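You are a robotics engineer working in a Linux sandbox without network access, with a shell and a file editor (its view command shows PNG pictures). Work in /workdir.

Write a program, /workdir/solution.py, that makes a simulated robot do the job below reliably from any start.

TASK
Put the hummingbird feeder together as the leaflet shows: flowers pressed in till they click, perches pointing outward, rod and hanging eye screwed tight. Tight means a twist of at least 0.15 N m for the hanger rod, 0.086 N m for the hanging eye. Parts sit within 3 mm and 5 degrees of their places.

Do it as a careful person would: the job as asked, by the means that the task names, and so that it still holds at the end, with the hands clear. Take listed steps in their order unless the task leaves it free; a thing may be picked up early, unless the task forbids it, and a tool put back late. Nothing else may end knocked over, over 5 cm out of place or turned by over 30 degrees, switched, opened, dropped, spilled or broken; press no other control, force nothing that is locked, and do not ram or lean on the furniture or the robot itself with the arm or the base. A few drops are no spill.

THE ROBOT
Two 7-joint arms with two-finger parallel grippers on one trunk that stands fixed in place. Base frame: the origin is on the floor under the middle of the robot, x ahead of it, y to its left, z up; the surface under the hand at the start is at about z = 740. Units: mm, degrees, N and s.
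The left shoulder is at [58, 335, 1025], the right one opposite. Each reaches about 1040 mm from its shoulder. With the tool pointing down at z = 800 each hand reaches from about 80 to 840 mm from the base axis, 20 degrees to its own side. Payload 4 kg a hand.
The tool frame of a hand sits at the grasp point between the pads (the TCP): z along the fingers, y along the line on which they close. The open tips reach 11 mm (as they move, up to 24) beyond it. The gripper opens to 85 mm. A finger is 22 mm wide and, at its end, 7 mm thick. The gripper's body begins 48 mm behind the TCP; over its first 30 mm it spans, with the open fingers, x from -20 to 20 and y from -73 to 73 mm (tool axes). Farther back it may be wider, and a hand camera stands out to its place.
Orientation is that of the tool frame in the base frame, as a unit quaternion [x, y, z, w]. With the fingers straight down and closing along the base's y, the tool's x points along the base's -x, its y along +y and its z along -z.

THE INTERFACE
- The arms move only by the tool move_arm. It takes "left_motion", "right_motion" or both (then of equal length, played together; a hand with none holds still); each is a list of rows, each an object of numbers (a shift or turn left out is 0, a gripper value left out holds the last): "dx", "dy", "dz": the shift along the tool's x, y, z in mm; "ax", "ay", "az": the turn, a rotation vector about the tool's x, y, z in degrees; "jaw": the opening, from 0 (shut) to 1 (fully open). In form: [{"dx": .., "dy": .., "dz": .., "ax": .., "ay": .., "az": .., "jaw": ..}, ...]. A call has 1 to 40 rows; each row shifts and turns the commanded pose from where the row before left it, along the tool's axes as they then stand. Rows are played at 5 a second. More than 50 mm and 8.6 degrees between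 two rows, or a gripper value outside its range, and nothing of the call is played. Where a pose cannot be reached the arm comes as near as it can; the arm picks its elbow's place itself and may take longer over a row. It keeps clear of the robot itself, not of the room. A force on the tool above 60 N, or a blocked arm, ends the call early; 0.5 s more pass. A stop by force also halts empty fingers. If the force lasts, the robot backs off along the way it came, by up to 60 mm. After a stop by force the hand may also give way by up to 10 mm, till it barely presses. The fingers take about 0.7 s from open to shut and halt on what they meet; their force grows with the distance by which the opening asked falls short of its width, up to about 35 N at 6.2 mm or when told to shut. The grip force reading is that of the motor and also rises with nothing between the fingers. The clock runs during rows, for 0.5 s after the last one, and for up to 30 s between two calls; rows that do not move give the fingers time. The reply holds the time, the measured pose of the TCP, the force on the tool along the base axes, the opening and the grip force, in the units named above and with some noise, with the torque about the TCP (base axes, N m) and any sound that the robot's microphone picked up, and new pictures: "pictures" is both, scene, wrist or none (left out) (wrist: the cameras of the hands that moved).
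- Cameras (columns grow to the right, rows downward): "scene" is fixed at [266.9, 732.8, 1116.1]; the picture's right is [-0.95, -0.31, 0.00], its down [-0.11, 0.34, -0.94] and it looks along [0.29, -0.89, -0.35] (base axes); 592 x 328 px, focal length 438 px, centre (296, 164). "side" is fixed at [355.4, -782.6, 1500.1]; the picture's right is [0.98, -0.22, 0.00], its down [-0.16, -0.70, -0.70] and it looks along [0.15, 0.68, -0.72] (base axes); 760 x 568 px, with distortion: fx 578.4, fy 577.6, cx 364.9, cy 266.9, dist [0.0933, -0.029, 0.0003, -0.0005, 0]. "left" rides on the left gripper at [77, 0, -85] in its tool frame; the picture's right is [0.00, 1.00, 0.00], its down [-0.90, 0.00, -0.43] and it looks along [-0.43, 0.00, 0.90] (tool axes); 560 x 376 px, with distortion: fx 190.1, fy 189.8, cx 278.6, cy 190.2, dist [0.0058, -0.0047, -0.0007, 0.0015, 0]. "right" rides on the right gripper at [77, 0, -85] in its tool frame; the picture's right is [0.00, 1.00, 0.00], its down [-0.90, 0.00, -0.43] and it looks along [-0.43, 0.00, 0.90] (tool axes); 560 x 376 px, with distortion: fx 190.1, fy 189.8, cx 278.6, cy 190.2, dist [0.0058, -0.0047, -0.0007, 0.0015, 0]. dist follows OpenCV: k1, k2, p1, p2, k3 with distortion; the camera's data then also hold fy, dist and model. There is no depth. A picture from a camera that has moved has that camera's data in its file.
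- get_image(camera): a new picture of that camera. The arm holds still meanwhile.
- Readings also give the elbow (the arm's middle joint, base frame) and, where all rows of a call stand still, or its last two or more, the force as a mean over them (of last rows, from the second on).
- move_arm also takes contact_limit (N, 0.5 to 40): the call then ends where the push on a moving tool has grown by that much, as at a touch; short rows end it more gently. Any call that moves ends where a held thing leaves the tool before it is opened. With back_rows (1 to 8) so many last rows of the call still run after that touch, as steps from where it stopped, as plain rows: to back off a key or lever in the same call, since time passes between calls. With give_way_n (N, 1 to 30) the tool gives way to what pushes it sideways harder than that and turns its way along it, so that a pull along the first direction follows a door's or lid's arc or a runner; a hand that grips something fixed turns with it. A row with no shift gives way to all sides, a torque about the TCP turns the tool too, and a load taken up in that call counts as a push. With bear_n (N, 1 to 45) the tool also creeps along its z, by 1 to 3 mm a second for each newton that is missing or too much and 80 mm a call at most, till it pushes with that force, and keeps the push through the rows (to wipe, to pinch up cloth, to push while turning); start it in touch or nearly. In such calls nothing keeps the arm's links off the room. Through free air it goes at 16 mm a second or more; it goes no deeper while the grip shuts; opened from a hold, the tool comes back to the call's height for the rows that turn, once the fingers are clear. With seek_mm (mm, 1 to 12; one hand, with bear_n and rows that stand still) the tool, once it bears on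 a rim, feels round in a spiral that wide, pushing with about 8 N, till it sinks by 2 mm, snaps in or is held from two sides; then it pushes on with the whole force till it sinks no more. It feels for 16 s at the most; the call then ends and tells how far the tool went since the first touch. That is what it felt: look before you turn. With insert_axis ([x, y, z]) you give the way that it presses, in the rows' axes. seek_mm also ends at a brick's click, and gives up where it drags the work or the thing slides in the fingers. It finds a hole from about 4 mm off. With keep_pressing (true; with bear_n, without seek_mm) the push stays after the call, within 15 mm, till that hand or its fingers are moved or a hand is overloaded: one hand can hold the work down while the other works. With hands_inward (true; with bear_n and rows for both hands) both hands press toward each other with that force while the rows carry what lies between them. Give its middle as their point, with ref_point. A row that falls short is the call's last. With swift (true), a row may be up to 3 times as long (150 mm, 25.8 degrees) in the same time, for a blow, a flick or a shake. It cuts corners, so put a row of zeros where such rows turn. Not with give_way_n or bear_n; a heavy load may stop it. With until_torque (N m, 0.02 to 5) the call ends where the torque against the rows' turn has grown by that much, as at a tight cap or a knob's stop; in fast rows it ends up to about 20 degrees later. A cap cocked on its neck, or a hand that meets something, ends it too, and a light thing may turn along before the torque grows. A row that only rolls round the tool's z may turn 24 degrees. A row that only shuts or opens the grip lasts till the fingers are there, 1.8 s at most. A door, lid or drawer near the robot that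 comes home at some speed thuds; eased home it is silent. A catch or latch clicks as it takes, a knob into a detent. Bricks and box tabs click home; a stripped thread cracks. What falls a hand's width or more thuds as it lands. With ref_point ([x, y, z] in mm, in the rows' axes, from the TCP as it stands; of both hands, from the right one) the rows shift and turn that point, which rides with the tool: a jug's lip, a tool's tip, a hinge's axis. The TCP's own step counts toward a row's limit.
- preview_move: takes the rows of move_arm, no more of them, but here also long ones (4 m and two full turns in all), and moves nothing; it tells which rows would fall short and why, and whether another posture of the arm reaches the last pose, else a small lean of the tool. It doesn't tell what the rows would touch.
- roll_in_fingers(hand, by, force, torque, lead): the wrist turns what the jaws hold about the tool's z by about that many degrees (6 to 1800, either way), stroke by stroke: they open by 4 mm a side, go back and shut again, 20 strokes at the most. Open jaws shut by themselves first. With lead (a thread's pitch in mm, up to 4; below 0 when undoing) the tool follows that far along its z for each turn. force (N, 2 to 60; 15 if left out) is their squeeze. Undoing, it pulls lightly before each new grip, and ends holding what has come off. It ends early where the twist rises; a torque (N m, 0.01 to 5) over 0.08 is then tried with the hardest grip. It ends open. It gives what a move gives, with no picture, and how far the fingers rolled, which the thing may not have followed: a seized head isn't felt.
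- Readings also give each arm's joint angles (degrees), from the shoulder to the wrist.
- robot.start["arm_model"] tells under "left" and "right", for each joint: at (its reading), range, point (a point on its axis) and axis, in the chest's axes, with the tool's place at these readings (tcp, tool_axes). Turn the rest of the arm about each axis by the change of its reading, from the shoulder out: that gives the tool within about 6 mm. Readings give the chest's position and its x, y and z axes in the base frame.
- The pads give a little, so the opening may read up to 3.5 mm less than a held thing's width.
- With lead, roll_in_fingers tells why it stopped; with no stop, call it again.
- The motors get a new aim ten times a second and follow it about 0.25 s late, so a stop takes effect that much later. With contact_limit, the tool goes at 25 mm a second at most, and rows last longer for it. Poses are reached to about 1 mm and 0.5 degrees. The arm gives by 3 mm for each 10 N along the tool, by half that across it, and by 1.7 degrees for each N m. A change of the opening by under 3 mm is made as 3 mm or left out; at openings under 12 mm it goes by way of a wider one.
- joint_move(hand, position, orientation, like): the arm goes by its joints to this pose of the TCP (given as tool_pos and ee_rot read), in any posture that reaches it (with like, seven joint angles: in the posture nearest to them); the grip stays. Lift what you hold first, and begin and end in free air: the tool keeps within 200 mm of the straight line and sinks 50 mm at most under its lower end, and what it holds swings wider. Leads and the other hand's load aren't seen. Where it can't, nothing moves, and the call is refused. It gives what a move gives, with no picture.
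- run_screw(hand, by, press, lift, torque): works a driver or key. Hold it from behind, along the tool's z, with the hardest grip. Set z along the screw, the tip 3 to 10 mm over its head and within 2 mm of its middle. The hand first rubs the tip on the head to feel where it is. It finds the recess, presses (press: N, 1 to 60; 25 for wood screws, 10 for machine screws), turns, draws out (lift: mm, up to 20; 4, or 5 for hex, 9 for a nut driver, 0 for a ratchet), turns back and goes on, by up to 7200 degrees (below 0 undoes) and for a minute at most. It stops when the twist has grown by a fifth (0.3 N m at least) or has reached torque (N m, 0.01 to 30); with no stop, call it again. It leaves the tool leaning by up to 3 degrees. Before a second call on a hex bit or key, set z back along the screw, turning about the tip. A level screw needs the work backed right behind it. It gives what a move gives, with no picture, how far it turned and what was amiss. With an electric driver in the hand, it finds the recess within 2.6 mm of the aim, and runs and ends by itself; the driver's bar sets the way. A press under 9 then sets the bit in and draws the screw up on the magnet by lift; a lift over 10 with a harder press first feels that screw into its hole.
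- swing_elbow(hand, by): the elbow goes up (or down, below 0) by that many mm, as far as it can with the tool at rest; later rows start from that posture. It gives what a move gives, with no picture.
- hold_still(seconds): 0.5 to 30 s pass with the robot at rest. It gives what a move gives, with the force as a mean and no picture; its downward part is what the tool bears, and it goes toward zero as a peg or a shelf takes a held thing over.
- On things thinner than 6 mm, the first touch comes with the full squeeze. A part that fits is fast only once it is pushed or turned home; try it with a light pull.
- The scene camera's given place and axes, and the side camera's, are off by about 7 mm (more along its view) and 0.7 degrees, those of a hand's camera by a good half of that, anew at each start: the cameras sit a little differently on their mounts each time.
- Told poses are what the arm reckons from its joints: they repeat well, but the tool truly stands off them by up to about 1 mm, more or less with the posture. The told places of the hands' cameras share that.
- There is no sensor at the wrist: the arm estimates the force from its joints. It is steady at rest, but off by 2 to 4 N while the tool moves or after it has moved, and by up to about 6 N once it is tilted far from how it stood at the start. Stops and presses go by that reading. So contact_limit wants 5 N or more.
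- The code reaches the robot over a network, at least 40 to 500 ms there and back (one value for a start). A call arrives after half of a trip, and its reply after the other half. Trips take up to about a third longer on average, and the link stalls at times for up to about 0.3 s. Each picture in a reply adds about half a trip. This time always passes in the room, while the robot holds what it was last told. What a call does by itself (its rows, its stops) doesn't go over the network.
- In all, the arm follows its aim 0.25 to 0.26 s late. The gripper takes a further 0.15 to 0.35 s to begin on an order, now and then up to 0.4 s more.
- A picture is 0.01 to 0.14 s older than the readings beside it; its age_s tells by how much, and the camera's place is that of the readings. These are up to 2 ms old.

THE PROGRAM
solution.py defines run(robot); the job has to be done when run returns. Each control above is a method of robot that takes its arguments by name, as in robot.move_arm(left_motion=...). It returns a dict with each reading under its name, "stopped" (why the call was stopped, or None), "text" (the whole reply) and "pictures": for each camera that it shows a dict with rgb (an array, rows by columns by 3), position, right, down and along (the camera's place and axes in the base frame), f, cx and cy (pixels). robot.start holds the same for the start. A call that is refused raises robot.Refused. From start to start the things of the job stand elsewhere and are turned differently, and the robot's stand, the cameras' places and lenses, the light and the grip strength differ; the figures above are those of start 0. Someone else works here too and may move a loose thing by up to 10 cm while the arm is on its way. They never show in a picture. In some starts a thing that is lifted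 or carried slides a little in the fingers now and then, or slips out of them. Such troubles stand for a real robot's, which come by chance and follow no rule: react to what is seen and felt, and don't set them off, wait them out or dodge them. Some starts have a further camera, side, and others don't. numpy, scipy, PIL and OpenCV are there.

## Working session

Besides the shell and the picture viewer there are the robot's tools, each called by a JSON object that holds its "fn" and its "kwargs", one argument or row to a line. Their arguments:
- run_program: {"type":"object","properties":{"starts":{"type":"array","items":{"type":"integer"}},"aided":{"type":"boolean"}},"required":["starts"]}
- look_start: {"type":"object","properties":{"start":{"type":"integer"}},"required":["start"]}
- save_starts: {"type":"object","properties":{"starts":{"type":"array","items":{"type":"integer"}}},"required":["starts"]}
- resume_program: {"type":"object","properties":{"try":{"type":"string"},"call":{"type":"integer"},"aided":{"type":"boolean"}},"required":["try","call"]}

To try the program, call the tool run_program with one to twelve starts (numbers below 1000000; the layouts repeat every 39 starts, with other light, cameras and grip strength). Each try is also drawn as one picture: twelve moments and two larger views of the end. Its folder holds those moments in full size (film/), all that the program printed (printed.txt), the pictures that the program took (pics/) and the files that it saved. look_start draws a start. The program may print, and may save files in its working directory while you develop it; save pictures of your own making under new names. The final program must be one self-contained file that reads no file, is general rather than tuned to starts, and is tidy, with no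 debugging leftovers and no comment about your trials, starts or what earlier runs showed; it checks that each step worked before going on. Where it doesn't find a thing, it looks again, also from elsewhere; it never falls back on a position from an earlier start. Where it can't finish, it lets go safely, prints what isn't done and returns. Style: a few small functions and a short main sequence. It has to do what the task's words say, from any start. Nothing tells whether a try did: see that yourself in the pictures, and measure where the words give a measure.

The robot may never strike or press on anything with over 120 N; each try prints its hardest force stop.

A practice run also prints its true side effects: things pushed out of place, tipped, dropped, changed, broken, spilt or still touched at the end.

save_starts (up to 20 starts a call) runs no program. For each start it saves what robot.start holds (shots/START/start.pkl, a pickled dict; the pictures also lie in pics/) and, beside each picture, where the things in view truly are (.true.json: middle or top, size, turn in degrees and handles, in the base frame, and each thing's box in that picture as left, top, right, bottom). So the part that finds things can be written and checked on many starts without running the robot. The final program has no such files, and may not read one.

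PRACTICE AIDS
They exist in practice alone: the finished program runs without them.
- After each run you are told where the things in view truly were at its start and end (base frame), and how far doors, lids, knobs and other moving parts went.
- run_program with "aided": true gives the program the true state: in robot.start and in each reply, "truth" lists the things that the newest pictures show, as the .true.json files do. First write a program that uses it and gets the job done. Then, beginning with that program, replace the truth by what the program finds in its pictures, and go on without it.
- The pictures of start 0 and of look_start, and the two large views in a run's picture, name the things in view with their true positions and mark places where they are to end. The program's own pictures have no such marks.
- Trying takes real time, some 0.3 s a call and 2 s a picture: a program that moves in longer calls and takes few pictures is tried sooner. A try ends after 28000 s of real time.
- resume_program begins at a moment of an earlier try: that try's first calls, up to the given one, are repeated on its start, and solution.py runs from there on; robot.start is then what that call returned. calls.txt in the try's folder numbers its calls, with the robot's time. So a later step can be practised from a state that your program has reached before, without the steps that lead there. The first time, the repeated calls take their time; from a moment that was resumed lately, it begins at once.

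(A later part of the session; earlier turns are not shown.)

```bash
cd /workdir && ls && cat see.py
```

```text
P.json
P2.json
P3.json
__pycache__
core.py
dev.py
ex1.py
ex2.py
ex3.py
ex4.py
ex5.py
ex6.py
ex7.py
ex8.py
ex9.py
exlib.py
lib0.py
m1.py
m2.py
m3.py
mont.py
pics
runs
see.py
shots
solution.py
start0
sv.py
t1.py
t2.py
t3.py
t4.py
t5.py
t6.py
t7.py
tab.py
v
"""Puts the hummingbird feeder together: cover, flowers, perches, washer, rod, moat and eye.

The parts are found by fitting models to their outlines in the pictures of the hand cameras.
Grasps and paths are planned over a height map of all that stands on the table.
Poses are 4 x 4 matrices in the base frame; a part's origin is the middle of its foot.
"""
from collections import namedtuple
from functools import lru_cache
from itertools import product

import cv2
import numpy as np
from scipy.spatial.transform import Rotation

TABLE = 740.0
UP = np.array([0.0, 0.0, 1.0])
norm = np.linalg.norm


class Trouble(Exception):
    """A step did not work."""


# ---------------------------------------------------------------- geometry

def rot(axis, degrees):
    """Rotation matrix about 'x', 'y', 'z' or a unit vector."""
    if isinstance(axis, str):
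        axis = np.eye(3)['xyz'.index(axis)]
    return cv2.Rodrigues(np.radians(degrees) * np.asarray(axis, float))[0]


def pose(place=(0, 0, 0), axes=np.eye(3)):
    frame = np.eye(4)
    frame[:3, :3], frame[:3, 3] = axes, place
    return frame


def apply(frame, points):
    return np.asarray(points, float) @ frame[:3, :3].T + frame[:3, 3]


def inverse(frame):
    return pose(-frame[:3, :3].T @ frame[:3, 3], frame[:3, :3].T)


def shifted(frame, shift):
    return pose(frame[:3, 3] + shift, frame[:3, :3])


def twist(six):
    """The pose for a shift (mm) and a rotation vector (degrees)."""
    return pose(six[:3], cv2.Rodrigues(np.radians(np.asarray(six[3:], float)))[0])


def untwist(frame):
    return np.r_[frame[:3, 3], Rotation.from_matrix(frame[:3, :3]).as_rotvec(degrees=True)]


def heading(vector):
    return np.degrees(np.arctan2(vector[1], vector[0]))


def angle(a, b):
    return np.degrees(np.arccos(np.clip(a @ b, -1, 1)))


def apart(a, b):
    """The level distance between two poses."""
    return norm(a[:2, 3] - b[:2, 3])


def lathe(*profile, at=(0, 0), sides=32):
    """Points of a convex body of revolution, given as (radius, height) pairs."""
    a = np.arange(sides) * 2 * np.pi / sides
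    return np.concatenate([np.c_[at[0] + r * np.cos(a), at[1] + r * np.sin(a), np.full(sides, z)]
                           for r, z in profile])


def box(xs, ys, zs):
    return np.array(list(product(xs, ys, zs)), float)


def fourfold(*pieces):
    return [piece @ rot('z', 90 * k).T for k in range(4) for piece in pieces]


def torus(radius, thick, height, sides=16):
    """An upright ring in the x-z plane, as convex pieces."""
    section = lathe((thick, 0), at=(radius, 0), sides=8)
    cuts = [section @ rot('y', 360 * k / sides).T + [0, 0, height] for k in range(sides + 1)]
    return [np.r_[a, b] for a, b in zip(cuts, cuts[1:])]


# ---------------------------------------------------------------- the parts

class Part:
    """A shape of convex pieces. `rests` are the ways it can lie, as (tilt, spin about its axis);
    `yaws` are the turns in which it looks different when upright."""

    def __init__(self, name, colour, pieces, rests=(), yaws=(0,)):
        self.name, self.colour, self.pieces, self.yaws = name, colour, pieces, yaws
        self.points = np.concatenate(pieces)
        self.middle = np.array([0, 0, self.points[:, 2].max() / 2])
        self.rests = [np.eye(3)] + [rot('x', tilt) @ rot('z', spin) for tilt, spin in rests]

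    def lying(self, axes, place, floor=TABLE):
        """The pose on a floor with these axes, the middle over a place."""
        return pose((*(place[:2] - (axes @ self.middle)[:2]), floor - (self.points @ axes[2]).min()), axes)


ROUND = range(0, 360, 20)
BOWL = Part('bowl', 'white', [lathe((50, 0), (66, 11), (69.5, 24), (69.6, 37), sides=64),
                              lathe((7, 36), (7, 37), sides=12), lathe((3.7, 37), (3.7, 64), (2.7, 76), sides=12)])
COVER = Part('cover', 'red', [lathe((75.3, 0.5), (75.3, 10.8), sides=72), lathe((16, 11), (16, 29))]
             + fourfold(box((60, 97.9), (-9.5, 9.5), (6.1, 10.8)), box((83.2, 89.8), (-3.3, 3.3), (11, 26)),
                        lathe((9, 11), (9, 22), at=(47, 0), sides=12)), yaws=range(0, 90, 10))
FLOWER = Part('flower', 'gold', [lathe((2.8, 0), (3.8, 3), (3.8, 12), sides=12),
                                 lathe((12.3, 11), (12.7, 19), (12, 19.8))], [(50, 0), (90, 0), (180, 0)])
PERCH = Part('perch', 'green', [box((-8, 8), (-8, 8), (0, 16)), box((8, 37), (-2.75, 2.75), (0.5, 5)),
                                lathe((1.3, -20.8), (2.65, -18.6), (2.65, 18.6), (1.3, 20.8), sides=10)
                                @ rot('x', 90).T + [37.5, 0, 2.65]], [(160, -90), (90, 16), (-90, -16)], ROUND)
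WASHER = Part('washer', 'black', [lathe((12.4, 0), (12.9, 0.5), (12.9, 7.5), (12.4, 8))], [(90, 0)])
ROD = Part('rod', 'gold', [lathe((11.4, 0), (12.4, 1), (12.4, 14.2), (11.4, 15.2)),
                           lathe((3.7, 15), (3.7, 87), sides=12), lathe((8.7, 87), (8.7, 90)),
                           lathe((2.7, 90), (2.7, 128.5), sides=12)], [(93, 0)])
MOAT = Part('moat', 'red', [lathe((24.2, 0), (26.9, 2.8), (26.9, 25.5), (26.2, 26.2), sides=48),
                            lathe((7, 26), (7, 30), sides=12)], [(90, 0), (169, 0)])
EYE = Part('eye', 'gold', [lathe((10.7, 0), (11.7, 1), (11.7, 12.6), (11.2, 13.2)),
                           lathe((8, 13), (5, 16), sides=12)] + torus(11.9, 2.1, 27.4),
           [(90, 0), (90, 45), (90, -45)], range(0, 180, 20))
RACK = Part('rack', 'wood', [box((-100, 100), (-17.5, 17.5), (0, 6))]
            + [lathe((8, 6), (8, 17), at=(x, 0), sides=12) for x in (-75, -25, 25, 75)], yaws=range(0, 180, 10))
LEAFLET = Part('leaflet', 'white', [np.r_[box([k * 13.5], (-210, 210), [k * 26.5]),
                                          box([k * 13.5 + 13.5], (-210, 210), [k * 26.5 + 26.5])]
                                    for k in range(10)])
LOOSE = (COVER, BOWL, MOAT, PERCH, WASHER, ROD, EYE, FLOWER)

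# Per colour: hue range, least saturation, and the mix of R, G and B that falls across its outline.
Colour = namedtuple('Colour', 'hues saturation mix')
COLOURS = {
    'red': Colour((-40, 12), 0.2, (1, -1, 0)),
    'wood': Colour((12, 31), 0.25, (1, 0, -1)),
    'gold': Colour((32, 66), 0.30, (0, 1, -1)),
    'green': Colour((75, 195), 0.10, (-1, 0, 0)),
    'white': Colour((195, 290), 0.07, (-0.7, 0, 1)),
    'black': Colour((-60, 300), 0.0, (-1, 0, 0)),
}


def tip_reach(gap):
    """How far the finger tips stand beyond the TCP at an opening."""
    return np.sqrt(57.15 ** 2 - (gap / 2 - 5.5) ** 2) - 32.5


def gripper_pieces(gap):
    """The gripper as convex pieces in the tool frame."""
    tip, y = tip_reach(gap), gap / 2
    finger = [np.r_[box((-11, 11), (y, y + 7.5), (tip - 38, tip)), box((-8, 8), (y + 13,), (tip - 38, tip - 25))],
              box((-14, 14), (y + 1, y + 28), (tip - 55, tip - 38)),
              np.r_[box((-20, 20), (y, y + 14), (tip - 50, tip - 40)), box((-20, 20), (5, 20), (-90, -75))],
              np.r_[box((-14, 14), (y + 18, y + 31), (tip - 55, tip - 42)),
                    box((-14, 14), (y / 1.6 + 28, y / 1.6 + 47), (-95, -80))]]
    return finger + [piece * [1, -1, 1] for piece in finger] + [
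        box((-20, 20), (-40, 40), (-70, -48)), lathe((40, -68), (40, -75), sides=16)]


# ---------------------------------------------------------------- pictures

CAMERA = pose((77, 0, -85), rot('y', -25.4) @ rot('z', 90))


def on_table(places):
    return (abs(places[..., 0] - 580) < 380) & (abs(places[..., 1]) < 700)


class View:
    """An undistorted picture of a hand camera, in which the table is neutral grey."""

    def __init__(self, picture, mount, gap):
        self.focal = np.array([picture['f'], picture.get('fy', picture['f'])])
        self.centre = np.array([picture['cx'], picture['cy']])
        lens = np.array([[self.focal[0], 0, self.centre[0]], [0, self.focal[1], self.centre[1]], [0, 0, 1]])
        self.shape = picture['rgb'].shape[:2]
        maps = cv2.initUndistortRectifyMap(lens, np.array(picture.get('dist', [0.0] * 5), float), None, lens,
                                           self.shape[::-1], cv2.CV_32FC1)
        rgb = cv2.remap(np.float32(picture['rgb']), *maps, cv2.INTER_CUBIC, borderMode=cv2.BORDER_REPLICATE)
        axes = Rotation.from_matrix(np.array([picture[k] for k in ('right', 'down', 'along')]).T).as_matrix()
        self.told = pose(picture['position'], axes)
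        self.mount_at(mount)
        self.free = np.zeros(self.shape, bool)
        self.free[2:-2, 2:-2] = True
        self.hide(gripper_pieces(gap), self.told @ inverse(CAMERA))
        self.rgb = cv2.GaussianBlur(rgb / self.table_colour(np.maximum(cv2.blur(rgb, (5, 5)), 1)), (0, 0), 0.6)
        self.cache = {}

    def mount_at(self, mount):
        self.frame = self.told @ mount
        self.back = inverse(self.frame)

    def table_colour(self, rgb):
        """The table's colour at each pixel; its tint drifts smoothly with shade and glare."""
        pixels = np.indices(self.shape)[::-1].transpose(1, 2, 0)
        u, v = np.float32((pixels - self.centre) / self.shape[::-1] * 2).transpose(2, 0, 1)
        terms = np.dstack([u ** 0, u, v, u * u, u * v, v * v])
        plain = self.free & (rgb.min(2) > 0.55 * rgb.max(2)) & (rgb.max(2) > 35) & (rgb[..., 2] < 0.97 * rgb[..., 0])
        plain = (plain & on_table(self.cast(pixels, TABLE)))[::6, ::6]
        plain |= plain.sum() < 60
        seen, basis = rgb[::6, ::6][plain], terms[::6, ::6][plain]
        tint = np.log(seen / seen[:, 1:2])
        drift = np.vstack([np.median(tint, 0), np.zeros((5, 3))])
        for _ in range(4):
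            weighted = basis.T / (1 + (norm(tint - basis @ drift, axis=1) / 0.04) ** 4)
            drift = np.linalg.solve(weighted @ basis + np.diag([1e-3, 4, 4, 8, 8, 8]), weighted @ tint)
        return np.float32(np.median(seen[:, 1]) * np.exp(terms @ drift))

    def project(self, points):
        local = apply(self.back, points)
        return local[..., :2] / np.maximum(local[..., 2:], 8.0) * self.focal + self.centre

    def cast(self, pixels, height):
        """Where the rays through pixels meet the level plane at a height."""
        flat = (np.asarray(pixels, float) - self.centre) / self.focal
        ray = np.concatenate([flat, np.ones_like(flat[..., :1])], -1) @ self.frame[:3, :3].T
        return self.frame[:3, 3] + ray * (height - self.frame[2, 3]) / np.minimum(ray[..., 2:], -0.02)

    def range(self, frame):
        return norm(frame[:3, 3] - self.frame[:3, 3])

    def paint(self, pieces, frame, fine=1, corner=(0, 0), shape=None):
        """A body's silhouette, in the whole picture or in a window of it."""
        mask = np.zeros(np.multiply(self.shape if shape is None else shape, fine), np.uint8)
        pixels = (self.project(apply(frame, np.concatenate(pieces))) - corner + 0.5) * fine - 0.5
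        pixels = np.int32(np.round(np.clip(pixels, -2e3 * fine, 2e3 * fine) * 8))
        for piece in np.split(pixels, np.cumsum([len(piece) for piece in pieces])[:-1]):
            cv2.fillConvexPoly(mask, cv2.convexHull(piece), 1, shift=3)
        return mask

    def hide(self, pieces, frame):
        self.free &= cv2.dilate(self.paint(pieces, frame), np.ones((5, 5), np.uint8)) == 0

    def sample(self, layer, points):
        """A layer's values where points appear, and zero where they are out of sight."""
        u, v = np.moveaxis(np.int32(np.clip(self.project(points).round(), 0, np.subtract(self.shape[::-1], 1))), -1, 0)
        return layer[v, u] * self.free[v, u]

    def shows(self, part, frame):
        """The share of a part that is in sight."""
        return self.sample(self.free, apply(frame, part.points)).mean()

    def mask(self, colour):
        if colour not in self.cache:
            hue, saturation, value = cv2.split(cv2.cvtColor(np.maximum(self.rgb, 1e-3), cv2.COLOR_RGB2HSV))
            (low, high), least, _ = COLOURS[colour]
            mask = ((hue - low) % 360 <= high - low) & (saturation >= least)
            if colour in ('green', 'black'):
                shade = value / cv2.blur(cv2.morphologyEx(value, cv2.MORPH_CLOSE, np.ones((71, 71))), (9, 9))
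                green = (self.rgb[..., 1] > 1.15 * self.rgb[..., 0]) & (self.rgb[..., 1] > self.rgb[..., 2])
                mask &= shade < 0.85 if colour == 'green' else (shade < 0.5) & (saturation < 0.35) & ~green
            self.cache[colour] = np.uint8(mask & (value > (0.4 if colour == 'white' else 0.04)))
        return self.cache[colour]

    def layers(self, colour):
        """The colour's contrast channel and its softened mask."""
        if (colour, 'layers') not in self.cache:
            self.cache[colour, 'layers'] = (self.rgb @ np.float32(COLOURS[colour].mix),
                                            cv2.GaussianBlur(np.float32(self.mask(colour)), (0, 0), 1.0))
        return self.cache[colour, 'layers']

    def blobs(self, colour):
        """The patches of a colour, as labels and their statistics."""
        mask = self.mask(colour) & self.free
        labels = cv2.connectedComponents(cv2.morphologyEx(mask, cv2.MORPH_CLOSE, np.ones((3, 3))))[1] * mask
        return labels, np.bincount(labels.ravel())

    def overlap(self, part, frame):
        """How well a part's silhouette and the patches of its colour under it cover each other."""
        labels, areas = self.blobs(part.colour)
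        under = labels[(self.paint(part.pieces, frame) > 0) & self.free]
        both = np.count_nonzero(under)
        return both / (len(under) + areas[np.unique(under[under > 0])].sum() - both + 1)


def outline(view, pieces, frame):
    """Points of a body's visible outline (in its own frame), their pixels and outward normals."""
    points, normals = [], []
    for piece in pieces:
        pixels = view.project(apply(frame, piece))
        hull = cv2.convexHull(np.float32(pixels), returnPoints=False)[:, 0]
        sides = pixels[np.roll(hull, -1)] - pixels[hull]
        length = norm(sides, axis=1) + 1e-9
        along = np.arange(0.75, min(length.sum(), 3000), 1.5)
        k = np.searchsorted(np.cumsum(length), along)
        share = (1 - (np.cumsum(length)[k] - along) / length[k])[:, None]
        points.append(piece[hull[k]] * (1 - share) + piece[np.roll(hull, -1)[k]] * share)
        normals.append(sides[k][:, ::-1] * [1, -1] / length[k, None])
    points, normals = np.concatenate(points), np.concatenate(normals)
    pixels = view.project(apply(frame, points))
    keep = view.sample(view.free, apply(frame, points))
    if keep.any():
        corner = np.floor(pixels[keep].min(0)) - 4
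        body = view.paint(pieces, frame, 3, corner, np.int32(pixels[keep].max(0) - corner + 5)[::-1])
        for out in (0.9, 2.2):
            probe = np.int32((pixels[keep] + out * normals[keep] - corner + 0.5) * 3)
            keep[keep] = body[probe[:, 1], probe[:, 0]] == 0
    return points[keep], pixels[keep], normals[keep]


def find_edges(view, colour, pixels, normals, span):
    """How far along the normals the colour's edge lies, and whether there is one."""
    contrast, inside = view.layers(colour)
    steps = np.arange(-span - 2, span + 2.01, 0.5)
    where = np.float32(pixels[:, None] + steps[:, None] * normals[:, None])
    profile = cv2.remap(contrast, where, None, cv2.INTER_CUBIC, borderMode=cv2.BORDER_REPLICATE)
    member = cv2.remap(inside, where, None, cv2.INTER_LINEAR)
    fall = profile[:, 2:-4] - profile[:, 4:-2]
    rank = fall[:, 1:] * np.clip(member[:, 1:-6] - 0.6 * member[:, 7:], 0, 1) / (1 + (steps[4:-3] / span) ** 2)
    k, rows = rank[:, :-1].argmax(1) + 2, np.arange(len(pixels))
    fall = np.pad(fall, ((0, 0), (1, 1)), 'edge')
    k = np.clip(k + np.argmax([fall[rows, k + d] for d in (-1, 0, 1)], 0) - 1, 1, fall.shape[1] - 2)
    before, peak, after = (fall[rows, k + d] for d in (-1, 0, 1))
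    nudge = np.clip(0.5 * (before - after) / np.minimum(before - 2 * peak + after, -1e-6), -1, 1)
    return steps[k + 2] + 0.5 * nudge, rank.max(1) > 0.008


def fit(sightings, place, spread, spans=(6, 4, 2.5, 1.5, 1.5)):
    """Move models onto their outlines. `sightings` are (view, part) pairs, and `place(x, k)` gives
    the pose in sighting k for the parameters x, which are expected within `spread` of zero.
    Returns x and, for each sighting, the share of the outline that lies on an edge."""
    spread = np.asarray(spread, float)
    x, loose, support = np.zeros(len(spread)), spread > 0, np.zeros(len(sightings))
    for span in spans:
        slopes, misses = [np.zeros((0, loose.sum()))], [np.zeros(0)]
        for k, (view, part) in enumerate(sightings):
            points, pixels, normals = outline(view, part.pieces, place(x, k))
            if len(points) < 6:
                continue
            miss, seen = find_edges(view, part.colour, pixels, normals, span)
            support[k] = np.mean(seen & (abs(miss) < 1.3))
            slope = [((view.project(apply(place(x + 0.01 * unit, k), points)) - pixels) * normals).sum(1) / 0.01
                     for unit in np.eye(len(x))[loose]]
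            slopes.append(np.transpose(slope)[seen])
            misses.append(miss[seen])
        slope, miss, step = np.concatenate(slopes), np.concatenate(misses), np.zeros(loose.sum())
        stiffness = spread[loose] ** -2
        for _ in range(4):
            weighted = slope.T / (1 + ((miss - slope @ step) / (0.45 * span)) ** 2)
            step = np.linalg.solve(weighted @ slope + np.diag(stiffness), weighted @ miss - stiffness * x[loose])
        x[loose] += step
    return x, support


def refine(views, part, frame, spread=(9, 9, 0, 0, 0, 12), axes=np.eye(3), **options):
    """Fit one part's pose; `spread` is its freedom along and about `axes` (mm, degrees)."""
    pivot = pose(apply(frame, part.middle), axes)
    rest = inverse(pivot) @ frame
    x, support = fit([(view, part) for view in views], lambda x, k: pivot @ twist(x) @ rest, spread, **options)
    return pivot @ twist(x) @ rest, support.mean()


# ---------------------------------------------------------------- finding things

Thing = namedtuple('Thing', 'part frame score')


def guesses(view, part, patch, floor):
    """Poses of a part on a floor that match a patch of pixels: the best for each way of lying."""
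    corner = np.maximum(patch.min(0) - 25, 0)
    shape = (np.minimum(patch.max(0) + 25, view.shape[::-1]) - corner)[::-1]
    free = view.free[corner[1]:, corner[0]:][:shape[0], :shape[1]]
    centre, found = patch.mean(0), []
    for rest in part.rests:
        matches = []
        for yaw in part.yaws if abs(rest[2, 2]) > 0.99 else ROUND:
            frame = part.lying(rot('z', yaw) @ rest, view.cast(centre, floor + 12), floor)
            for _ in range(3):
                body = view.paint(part.pieces, frame, 1, corner, shape) & free
                area = body.sum()
                if not 0.3 < area / len(patch) < 3:
                    break
                both = body[tuple((patch - corner).T[::-1])].sum()
                matches.append(Thing(part, frame, both / (area + len(patch) - both)))
                drawn = np.argwhere(body).mean(0)[::-1] + corner
                frame = shifted(frame, view.cast(centre, floor + 12) - view.cast(drawn, floor + 12))
            if not matches:
                break
        found += sorted(matches, key=lambda thing: -thing.score)[:1]
    return [thing for thing in found if thing.score > 0.4 and view.shows(part, thing.frame) > 0.6]


def confirm(views, part, frame, **options):
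    """Fit a guess to the nearest views that show it, and rate the result."""
    views = sorted((view for view in views if view.shows(part, frame) > 0.6), key=lambda view: view.range(frame))[:3]
    if not views:
        return Thing(part, frame, 0)
    frame, support = refine(views, part, frame, **options)
    return Thing(part, frame, np.mean([view.overlap(part, frame) for view in views]) * (0.5 + 0.5 * support))


def detect(view, views, parts, known=(), floor=TABLE):
    """The things that explain the coloured patches of a view, borne out by `views`."""
    things = []
    for colour in dict.fromkeys(part.colour for part in parts):
        labels, areas = view.blobs(colour)
        for thing in known:
            labels[cv2.dilate(view.paint(thing.part.pieces, thing.frame), np.ones((7, 7))) > 0] = 0
        for label in np.flatnonzero(areas[1:] > 20) + 1:
            patch = np.argwhere(labels == label)[:, ::-1]
            if len(patch) < max(20, 0.15 * areas[label]) or not on_table(view.cast(patch.mean(0), floor)):
                continue
            rivals = [guess for part in parts if part.colour == colour for guess in guesses(view, part, patch, floor)]
            rivals = [confirm(views, *guess[:2]) for guess in sorted(rivals, key=lambda guess: -guess.score)[:4]]
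            things += sorted(rivals, key=lambda thing: -thing.score - 0.04 * (thing.frame[2, 2] > 0.99))[:1]
    return [thing for thing in things if thing.score > 0.45]


def find_leaflet(views):
    """The leaflet's pose: the one that covers most paper and least bare table."""
    probes = box(np.linspace(-1.5, 6.5, 9), np.linspace(-275, 275, 12), [0]) @ [[13.5, 0, 26.5], [0, 1, 0], [0, 0, 0]]
    inside = np.where((probes[:, 0] > 0) & (abs(probes[:, 1]) < 210), 1, -1)
    probes[:, 2] = np.maximum(probes[:, 2], 0)
    frames = [pose((x, y, TABLE), rot('z', yaw))
              for x, y, yaw in product(range(680, 980, 15), range(-275, 276, 25), range(-20, 21, 5))]
    points = np.array([apply(frame, probes) for frame in frames])
    votes = sum(view.sample(2.0 * (view.mask('white') | view.mask('red')) - 0.8, points) for view in views)
    return refine(views, LEAFLET, frames[np.argmax(votes @ inside)], (20, 20, 0, 0, 0, 4), spans=(12, 8, 5, 3))[0]


def calibrate(views):
    """How a camera sits on its mount: the pose with which its views agree on where things stand."""
    seen = [(view, thing) for view in views for thing in detect(view, [view], LOOSE)
            if thing.frame[2, 2] > 0.99 and thing.score > 0.55 and view.range(thing.frame) < 430]
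    things, sightings = [], []
    for view, thing in seen:
        same = [k for k, other in enumerate(things) if other.part is thing.part and apart(other.frame, thing.frame) < 35]
        things += [] if same else [thing]
        sightings.append((view, thing, same[0] if same else len(things) - 1))
    ...
```

```bash
cd /workdir && cat core.py | sed -n 1,400p; cat sv.py; cat tab.py; cat t7.py
```

```text
from collections import namedtuple

import cv2
import numpy as np
from scipy import ndimage
from scipy.spatial.transform import Rotation

TABLE = 740.0
UP = np.array([0.0, 0.0, 1.0])
norm = np.linalg.norm


# ---------------------------------------------------------------- geometry

def rot(axis, degrees):
    """Rotation matrix about 'x', 'y', 'z' or a unit vector."""
    if isinstance(axis, str):
        axis = np.eye(3)['xyz'.index(axis)]
    return cv2.Rodrigues(np.radians(degrees) * np.asarray(axis, float))[0]


def pose(place=(0, 0, 0), axes=np.eye(3)):
    frame = np.eye(4)
    frame[:3, :3], frame[:3, 3] = axes, place
    return frame


def apply(frame, points):
    return np.asarray(points, float) @ frame[:3, :3].T + frame[:3, 3]


def inverse(frame):
    return pose(-frame[:3, :3].T @ frame[:3, 3], frame[:3, :3].T)


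def shifted(frame, shift):
    return pose(frame[:3, 3] + shift, frame[:3, :3])


def twist(six):
    """The pose for a shift (mm) and a rotation vector (degrees)."""
    return pose(six[:3], cv2.Rodrigues(np.radians(np.asarray(six[3:], float)))[0])


def untwist(frame):
    return np.r_[frame[:3, 3], Rotation.from_matrix(frame[:3, :3]).as_rotvec(degrees=True)]


def heading(vector):
    return np.degrees(np.arctan2(vector[1], vector[0]))


def tilt(frame):
    return np.degrees(np.arccos(np.clip(frame[2, 2], -1, 1)))


def lathe(*profile, at=(0, 0), sides=32):
    """Points of a convex body of revolution, given as (radius, height) pairs."""
    a = np.arange(sides) * 2 * np.pi / sides
    return np.concatenate([np.c_[at[0] + r * np.cos(a), at[1] + r * np.sin(a), np.full(sides, z)]
                           for r, z in profile])


def box(xs, ys, zs):
    return np.array([[x, y, z] for x in xs for y in ys for z in zs], float)


def fourfold(*pieces):
    return [piece @ rot('z', 90 * k).T for k in range(4) for piece in pieces]


def torus(radius, thick, height, sides=16):
    """An upright ring in the x-z plane, as convex pieces."""
    section = lathe((thick, 0), at=(radius, 0), sides=8)
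    cuts = [section @ rot('y', 360 * k / sides).T + [0, 0, height] for k in range(sides + 1)]
    return [np.r_[a, b] for a, b in zip(cuts, cuts[1:])]


# ---------------------------------------------------------------- the parts

Part = namedtuple('Part', 'colour pieces')
PARTS = {
    'bowl': Part('white', [lathe((50, 0), (66, 11), (69.5, 24), (69.6, 37), sides=64)]),
    'stud': Part('brass', [lathe((2.7, 64), (2.7, 75), (2, 76), sides=12)]),
    'cover': Part('red', [lathe((75.3, 0.5), (75.3, 10.8), sides=72), lathe((16, 11), (16, 29))]
                  + fourfold(box((60, 97.9), (-9.5, 9.5), (6.1, 10.8)),
                             box((83.2, 89.8), (-3.3, 3.3), (11, 26)),
                             lathe((9, 11), (9, 22), at=(47, 0), sides=12))),
    'flower': Part('yellow', [lathe((2.8, 0), (3.8, 3), (3.8, 12), sides=12),
                              lathe((12.3, 11), (12.7, 19), (12, 19.8))]),
    'perch': Part('green', [box((-8, 8), (-8, 8), (0, 16)), box((8, 37), (-2.75, 2.75), (0.5, 5)),
                            lathe((1.3, -20.8), (2.65, -18.6), (2.65, 18.6), (1.3, 20.8), sides=10)
                            @ rot('x', 90).T + [37.5, 0, 2.65]]),
    'washer': Part('black', [lathe((12.4, 0), (12.9, 0.5), (12.9, 7.5), (12.4, 8))]),
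    'rod': Part('brass', [lathe((11.4, 0), (12.4, 1), (12.4, 14.2), (11.4, 15.2)),
                          lathe((3.7, 15), (3.7, 87), sides=12), lathe((8.7, 87), (8.7, 90)),
                          lathe((2.7, 90), (2.7, 128.5), sides=12)]),
    'moat': Part('red', [lathe((24.2, 0), (26.9, 2.8), (26.9, 25.5), (26.2, 26.2), sides=48),
                         lathe((7, 26), (7, 30), sides=12)]),
    'eye': Part('brass', [lathe((10.7, 0), (11.7, 1), (11.7, 12.6), (11.2, 13.2)),
                          lathe((8, 13), (5, 16), sides=12)] + torus(11.9, 2.1, 27.4)),
}

# Per colour: hue range, least saturation, and the mix of R, G and B that falls across its outline.
Colour = namedtuple('Colour', 'hues saturation mix')
COLOURS = {
    'red': Colour((-40, 12), 0.22, (1, -1, 0)),
    'wood': Colour((16, 31), 0.27, (1, 0, -1)),
    'brass': Colour((32, 62), 0.30, (0, 1, -1)),
    'yellow': Colour((38, 66), 0.38, (0, 1, -1)),
    'green': Colour((75, 195), 0.10, (-1, 0, 0)),
    'white': Colour((200, 260), 0.09, (-0.7, 0, 1)),
    'black': Colour((-60, 300), 0.0, (-1, 0, 0)),
}


def tip_reach(gap):
    """How far the finger tips stand beyond the TCP at an opening."""
    return np.sqrt(57.15 ** 2 - (gap / 2 - 5.5) ** 2) - 32.5


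def gripper_pieces(gap):
    """The gripper as convex pieces in the tool frame."""
    tip, y = tip_reach(gap), gap / 2
    finger = [np.r_[box((-11, 11), (y, y + 7.5), (tip - 38, tip)), box((-8, 8), (y + 13,), (tip - 38, tip - 25))],
              np.r_[box((-14, 14), (y + 1, y + 28), (tip - 55, tip - 38))],
              np.r_[box((-20, 20), (y, y + 14), (tip - 50, tip - 40)), box((-20, 20), (5, 20), (-90, -75))],
              np.r_[box((-14, 14), (y + 18, y + 31), (tip - 55, tip - 42)),
                    box((-14, 14), (y / 1.6 + 28, y / 1.6 + 47), (-95, -80))]]
    return finger + [piece * [1, -1, 1] for piece in finger] + [
        box((-20, 20), (-40, 40), (-70, -48)), lathe((40, -68), (40, -75), sides=16)]


# ---------------------------------------------------------------- pictures

CAMERA = pose((77, 0, -85), rot('y', -25.4) @ rot('z', 90))


class View:
    """An undistorted picture of a hand camera, in which the table is neutral grey."""

    def __init__(self, picture, mount, gap):
        self.focal = np.array([picture['f'], picture.get('fy', picture['f'])])
        self.centre = np.array([picture['cx'], picture['cy']])
        lens = np.array([[self.focal[0], 0, self.centre[0]], [0, self.focal[1], self.centre[1]], [0, 0, 1]])
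        self.shape = picture['rgb'].shape[:2]
        maps = cv2.initUndistortRectifyMap(lens, np.array(picture.get('dist', [0.0] * 5), float), None, lens,
                                           self.shape[::-1], cv2.CV_32FC1)
        rgb = cv2.remap(np.float32(picture['rgb']), *maps, cv2.INTER_CUBIC, borderMode=cv2.BORDER_REPLICATE)
        axes = Rotation.from_matrix(np.array([picture[k] for k in ('right', 'down', 'along')]).T).as_matrix()
        self.told = pose(picture['position'], axes)
        self.mount_at(mount)
        tool = self.told @ inverse(CAMERA)
        hidden = self.paint([self.project(apply(tool, piece)) for piece in gripper_pieces(gap)])
        self.free = cv2.dilate(hidden, np.ones((5, 5), np.uint8), borderValue=1) == 0
        seen = rgb[self.free][::7]
        plain = (seen.min(1) > 0.62 * seen.max(1)) & (seen.max(1) > 60) & (seen[:, 2] < 0.95 * seen[:, 0])
        self.rgb = cv2.GaussianBlur(rgb / np.median(seen[plain] if plain.sum() > 50 else seen, 0), (0, 0), 0.6)
        self.cache = {}

    def mount_at(self, mount):
        self.frame = self.told @ mount
        self.back = inverse(self.frame)

    def project(self, points):
        local = apply(self.back, points)
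        return local[..., :2] / np.maximum(local[..., 2:], 8.0) * self.focal + self.centre

    def cast(self, pixels, height):
        """Where the rays through pixels meet the level plane at a height."""
        flat = (np.asarray(pixels, float) - self.centre) / self.focal
        ray = np.concatenate([flat, np.ones_like(flat[..., :1])], -1) @ self.frame[:3, :3].T
        return self.frame[:3, 3] + ray * (height - self.frame[2, 3]) / np.minimum(ray[..., 2:], -0.02)

    def paint(self, outlines, fine=1, corner=(0, 0), shape=None):
        """A mask of the convex hulls of sets of pixels."""
        mask = np.zeros(np.multiply(self.shape if shape is None else shape, fine), np.uint8)
        for pixels in outlines:
            scaled = np.clip((pixels - corner + 0.5) * fine - 0.5, -2e3 * fine, 2e3 * fine)
            cv2.fillConvexPoly(mask, cv2.convexHull(np.int32(np.round(scaled * 8))), 1, shift=3)
        return mask

    def mask(self, colour):
        if colour not in self.cache:
            hue, saturation, value = cv2.split(cv2.cvtColor(np.maximum(self.rgb, 1e-3), cv2.COLOR_RGB2HSV))
            (low, high), least, _ = COLOURS[colour]
            mask = ((hue - low) % 360 <= high - low) & (saturation >= least)
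            if colour in ('green', 'black'):
                shade = value / cv2.blur(cv2.morphologyEx(value, cv2.MORPH_CLOSE, np.ones((71, 71))), (9, 9))
                green = (self.rgb[..., 1] > 1.15 * self.rgb[..., 0]) & (self.rgb[..., 1] > self.rgb[..., 2])
                mask &= shade < 0.85 if colour == 'green' else (shade < 0.5) & (saturation < 0.35) & ~green
            self.cache[colour] = np.uint8(mask & (value > (0.55 if colour == 'white' else 0.04)))
        return self.cache[colour]

    def layers(self, colour):
        """The colour's contrast channel and its softened mask."""
        if (colour, 'layers') not in self.cache:
            self.cache[colour, 'layers'] = (self.rgb @ np.float32(COLOURS[colour].mix),
                                            cv2.GaussianBlur(np.float32(self.mask(colour)), (0, 0), 1.0))
        return self.cache[colour, 'layers']


def outline(view, pieces, frame):
    """Points of a body's visible outline (in its own frame), their pixels and outward normals."""
    drawn = [view.project(apply(frame, piece)) for piece in pieces]
    points, normals = [], []
    for piece, pixels in zip(pieces, drawn):
        hull = cv2.convexHull(np.float32(pixels), returnPoints=False)[:, 0]
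        sides = pixels[np.roll(hull, -1)] - pixels[hull]
        length = norm(sides, axis=1) + 1e-9
        along = np.arange(0.75, min(length.sum(), 3000), 1.5)
        k = np.searchsorted(np.cumsum(length), along)
        share = (1 - (np.cumsum(length)[k] - along) / length[k])[:, None]
        points.append(piece[hull[k]] * (1 - share) + piece[np.roll(hull, -1)[k]] * share)
        normals.append(sides[k][:, ::-1] * [1, -1] / length[k, None])
    points, normals = np.concatenate(points), np.concatenate(normals)
    pixels = view.project(apply(frame, points))
    keep = ((pixels > 5) & (pixels < np.array(view.shape[::-1]) - 6)).all(1)
    keep[keep] = view.free[tuple(np.int32(pixels[keep].round()).T[::-1])]
    if keep.any():
        corner = np.floor(pixels[keep].min(0)) - 4
        body = view.paint(drawn, 3, corner, np.int32(pixels[keep].max(0) - corner + 5)[::-1])
        for out in (0.9, 2.2):
            probe = np.int32((pixels[keep] + out * normals[keep] - corner + 0.5) * 3)
            keep[keep] = body[probe[:, 1], probe[:, 0]] == 0
    return points[keep], pixels[keep], normals[keep]


def find_edges(view, colour, pixels, normals, span):
    """How far along the normals the colour's edge lies, and whether there is one."""
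    contrast, inside = view.layers(colour)
    steps = np.arange(-span - 2, span + 2.01, 0.5)
    where = np.float32(pixels[:, None] + steps[:, None] * normals[:, None])
    profile = cv2.remap(contrast, where, None, cv2.INTER_CUBIC, borderMode=cv2.BORDER_REPLICATE)
    member = cv2.remap(inside, where, None, cv2.INTER_LINEAR)
    fall = profile[:, 2:-4] - profile[:, 4:-2]
    rank = fall[:, 1:] * np.clip(member[:, 1:-6] - 0.6 * member[:, 7:], 0, 1) / (1 + (steps[4:-3] / span) ** 2)
    k, rows = rank[:, :-1].argmax(1) + 1, np.arange(len(pixels))
    fall = np.pad(fall, ((0, 0), (1, 1)), 'edge')
    k = k + 1
    k = np.clip(k + np.argmax([fall[rows, k + d] for d in (-1, 0, 1)], 0) - 1, 1, fall.shape[1] - 2)
    before, peak, after = (fall[rows, k + d] for d in (-1, 0, 1))
    nudge = np.clip(0.5 * (before - after) / np.minimum(before - 2 * peak + after, -1e-6), -1, 1)
    return steps[k + 2] + 0.5 * nudge, rank.max(1) > 0.008


def fit(sightings, place, spread, spans=(6, 4, 2.5, 1.5, 1.5)):
    """Move models onto their outlines. `sightings` are (view, part) pairs, and `place(x, k)` gives
    the pose in sighting k for the parameters x, which are expected within `spread` of zero.
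    Returns x and, for each sighting, the share of the outline that lies on an edge."""
    spread = np.maximum(np.asarray(spread, float), 1e-6)
    x, support = np.zeros(len(spread)), [0.0] * len(sightings)
    for span in spans:
        slopes, misses = [np.zeros((0, len(x)))], [np.zeros(0)]
        for k, (view, part) in enumerate(sightings):
            points, pixels, normals = outline(view, part.pieces, place(x, k))
            if len(points) < 6:
                continue
            miss, seen = find_edges(view, part.colour, pixels, normals, span)
            support[k] = np.mean(seen & (abs(miss) < 1.3))
            slope = [((view.project(apply(place(x + 0.01 * unit, k), points)) - pixels) * normals).sum(1) / 0.01
                     for unit in np.eye(len(x))]
            slopes.append(np.transpose(slope)[seen])
            misses.append(miss[seen])
        slope, miss, step = np.concatenate(slopes), np.concatenate(misses), np.zeros(len(x))
        for _ in range(4):
            weighted = slope.T / (1 + ((miss - slope @ step) / (0.45 * span)) ** 2)
            step = np.linalg.solve(weighted @ slope + np.diag(spread ** -2.0), weighted @ miss - x / spread ** 2)
        x = x + step
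    return x, support


def refine(views, part, frame, spread, axes=np.eye(3), **options):
    """Fit one part's pose; `spread` is its freedom along and about `axes` (mm, degrees)."""
    pivot = pose(apply(frame, np.concatenate(part.pieces).mean(0) * [0, 0, 1]), axes)
    rest = inverse(pivot) @ frame
    x, support = fit([(view, part) for view in views], lambda x, k: pivot @ twist(x) @ rest, spread, **options)
    return pivot @ twist(x) @ rest, min(support)


# ---------------------------------------------------------------- the arms

DOWN = np.diag([-1.0, 1.0, -1.0])
ROW = ('dx', 'dy', 'dz', 'ax', 'ay', 'az')


class Hand:
    def __init__(self, robot, name):
        self.robot, self.name = robot, name
        self.side = 1 if name == 'left' else -1
        self.shoulder = np.add(robot.start['chest position'], robot.start['arm_model'][name]['point'][1])
        self.mount = np.eye(4)
        self.read(robot.start)
        self.aim = self.tool

    def read(self, reply):
        self.reply = reply
        self.tool = pose(reply[self.name + '_tool_pos'], Rotation.from_quat(reply[self.name + '_ee_rot']).as_matrix())
        self.gap = reply[self.name + '_finger_gap']
        self.force = np.array(reply[self.name + '_force'])
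        return reply

    def view(self):
        return View(self.reply['pictures'][self.name], self.mount, self.gap)

    def bearing(self, place):
        return heading(np.asarray(place)[:2] - self.shoulder[:2])

    def split(self, frame):
        """A tool pose as place, lean (a rotation vector) and yaw within the wrist's range."""
        axis = np.cross(-UP, frame[:3, 2])
        lean = axis / max(norm(axis), 1e-9) * np.degrees(np.arccos(np.clip(-frame[2, 2], -1, 1)))
        yaw = heading(-(twist(np.r_[0, 0, 0, lean])[:3, :3].T @ frame[:3, 0]))
        middle = self.bearing(frame[:3, 3]) + self.side * 155
        return np.r_[frame[:3, 3], lean[:2], middle + (yaw - middle + 180) % 360 - 180]

    def rows(self, way, step, turn):
        """Rows that lead the tool through the poses of `way`."""
        rows, last, start = [], self.aim, self.split(self.aim)
        for goal in map(self.split, way):
            change = goal - start
            count = int(max(norm(change[:3]) / step, (norm(change[3:5]) + abs(change[5])) / turn)) + 1
            for k in range(1, count + 1):
                s = start + change * k / count
                frame = twist(np.r_[s[:5], 0]) @ pose(axes=rot('z', s[5]) @ DOWN)
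                rows.append(dict(zip(ROW, untwist(inverse(last) @ frame).tolist())))
                last = frame
            start = goal
        return rows

    def play(self, rows, look=False, **options):
        for k in range(0, len(rows), 40):
            if look and k + 40 >= len(rows):
                options['pictures'] = 'wrist'
            if self.read(self.robot.move_arm(**{self.name + '_motion': rows[k:k + 40]}, **options))['stopped']:
                break
        for row in rows:
            self.aim = self.aim @ twist([row.get(key, 0) for key in ROW])
        if self.reply['stopped'] or 'bear_n' in options or norm(untwist(inverse(self.aim) @ self.tool)) > 6:
            self.aim = self.tool
        return self.reply

    def go(self, *way, gap=None, step=48, turn=8.4, rest=0, **options):
        rows = self.rows(way, step, turn) + [{}] * rest
        if gap is not None:
            rows[0]['jaw'] = gap / 85
        if step > 50 or turn > 8.6:
            options['swift'] = True
        return self.play(rows, **options)

    def jaws(self, gap, **options):
        return self.play([{'jaw': gap / 85}], **options)
import pickle,glob,sys,cv2,numpy as np
def load(s):
    return pickle.load(open(sorted(glob.glob(f'/workdir/runs/*_start{s}/survey.pkl'))[-1],'rb'))
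def sheet(ims,name,cols=3,scale=1):
    ims=[cv2.resize(i,None,fx=scale,fy=scale,interpolation=cv2.INTER_AREA) for i in ims]
    while len(ims)%cols: ims.append(ims[0]*0)
    cv2.imwrite('/workdir/v/'+name+'.png',np.vstack([np.hstack(ims[i:i+cols]) for i in range(0,len(ims),cols)])[...,::-1])
if __name__=='__main__':
    D=load(sys.argv[1]); sheet([np.uint8(d[1]['rgb']) for d in D],'sv',3,.9)
import json,glob,pickle,sys
import numpy as np
def truth(s):
    T={}
    for f in glob.glob(f'shots/{s}/pics/*.true.json'):
        for t in json.load(open(f))['things']:
            T[(t['name'],tuple(t['centre']))]=t
    return list(T.values())
if __name__=='__main__':
  for s in range(39):
    d=pickle.load(open(f'shots/{s}/start.pkl','rb'))
    T=truth(s)
    print('---',s,list(d['pictures']),d['left_tool_pos'],d['right_tool_pos'],d['chest position'], len(T))
    by={}
    for t in T: by.setdefault(t['name'],[]).append(t)
    for n in sorted(by):
        if s<6 or n in('nectar bowl','hanging eye'):
          print('  ',n,by[n][0]['size'],[(*map(int,t['centre']),int(t['yaw']),t['tilt']) for t in by[n]])
from see import *
from sv import *
import time
np.set_printoptions(precision=2,suppress=True,linewidth=150)
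ims=[]
for s in(16,18,19,24,29,38):
    D=load(s); t=time.time()
    V=[View(d[1],np.eye(4),d[2]) for d in D]; t1=time.time()
    L=find_leaflet(V); tr=[t for d in D for t in d[3] if 'leaf' in t['name']][:1]
    print(s,round(t1-t,1),round(time.time()-t1,1),apply(L,(96,0,133)),heading(L[:,0])-90,[(t['centre'],t['yaw']) for t in tr])
    for k in(0,4,7,11):
        v=V[k]
        im=np.clip(v.rgb*110,0,255)*.7
        for c,col in dict(black=(0,0,255),white=(255,255,255),red=(255,0,0),wood=(150,80,200),gold=(255,200,0),green=(0,255,0)).items():
            im[(v.mask(c)>0)&v.free]=col
        for p in outline(v,LEAFLET.pieces,L)[1]: im[int(p[1]+.5),int(p[0]+.5)]=(0,255,255)
        ims.append(np.uint8(im))
sheet(ims,'m',4,.7)
```

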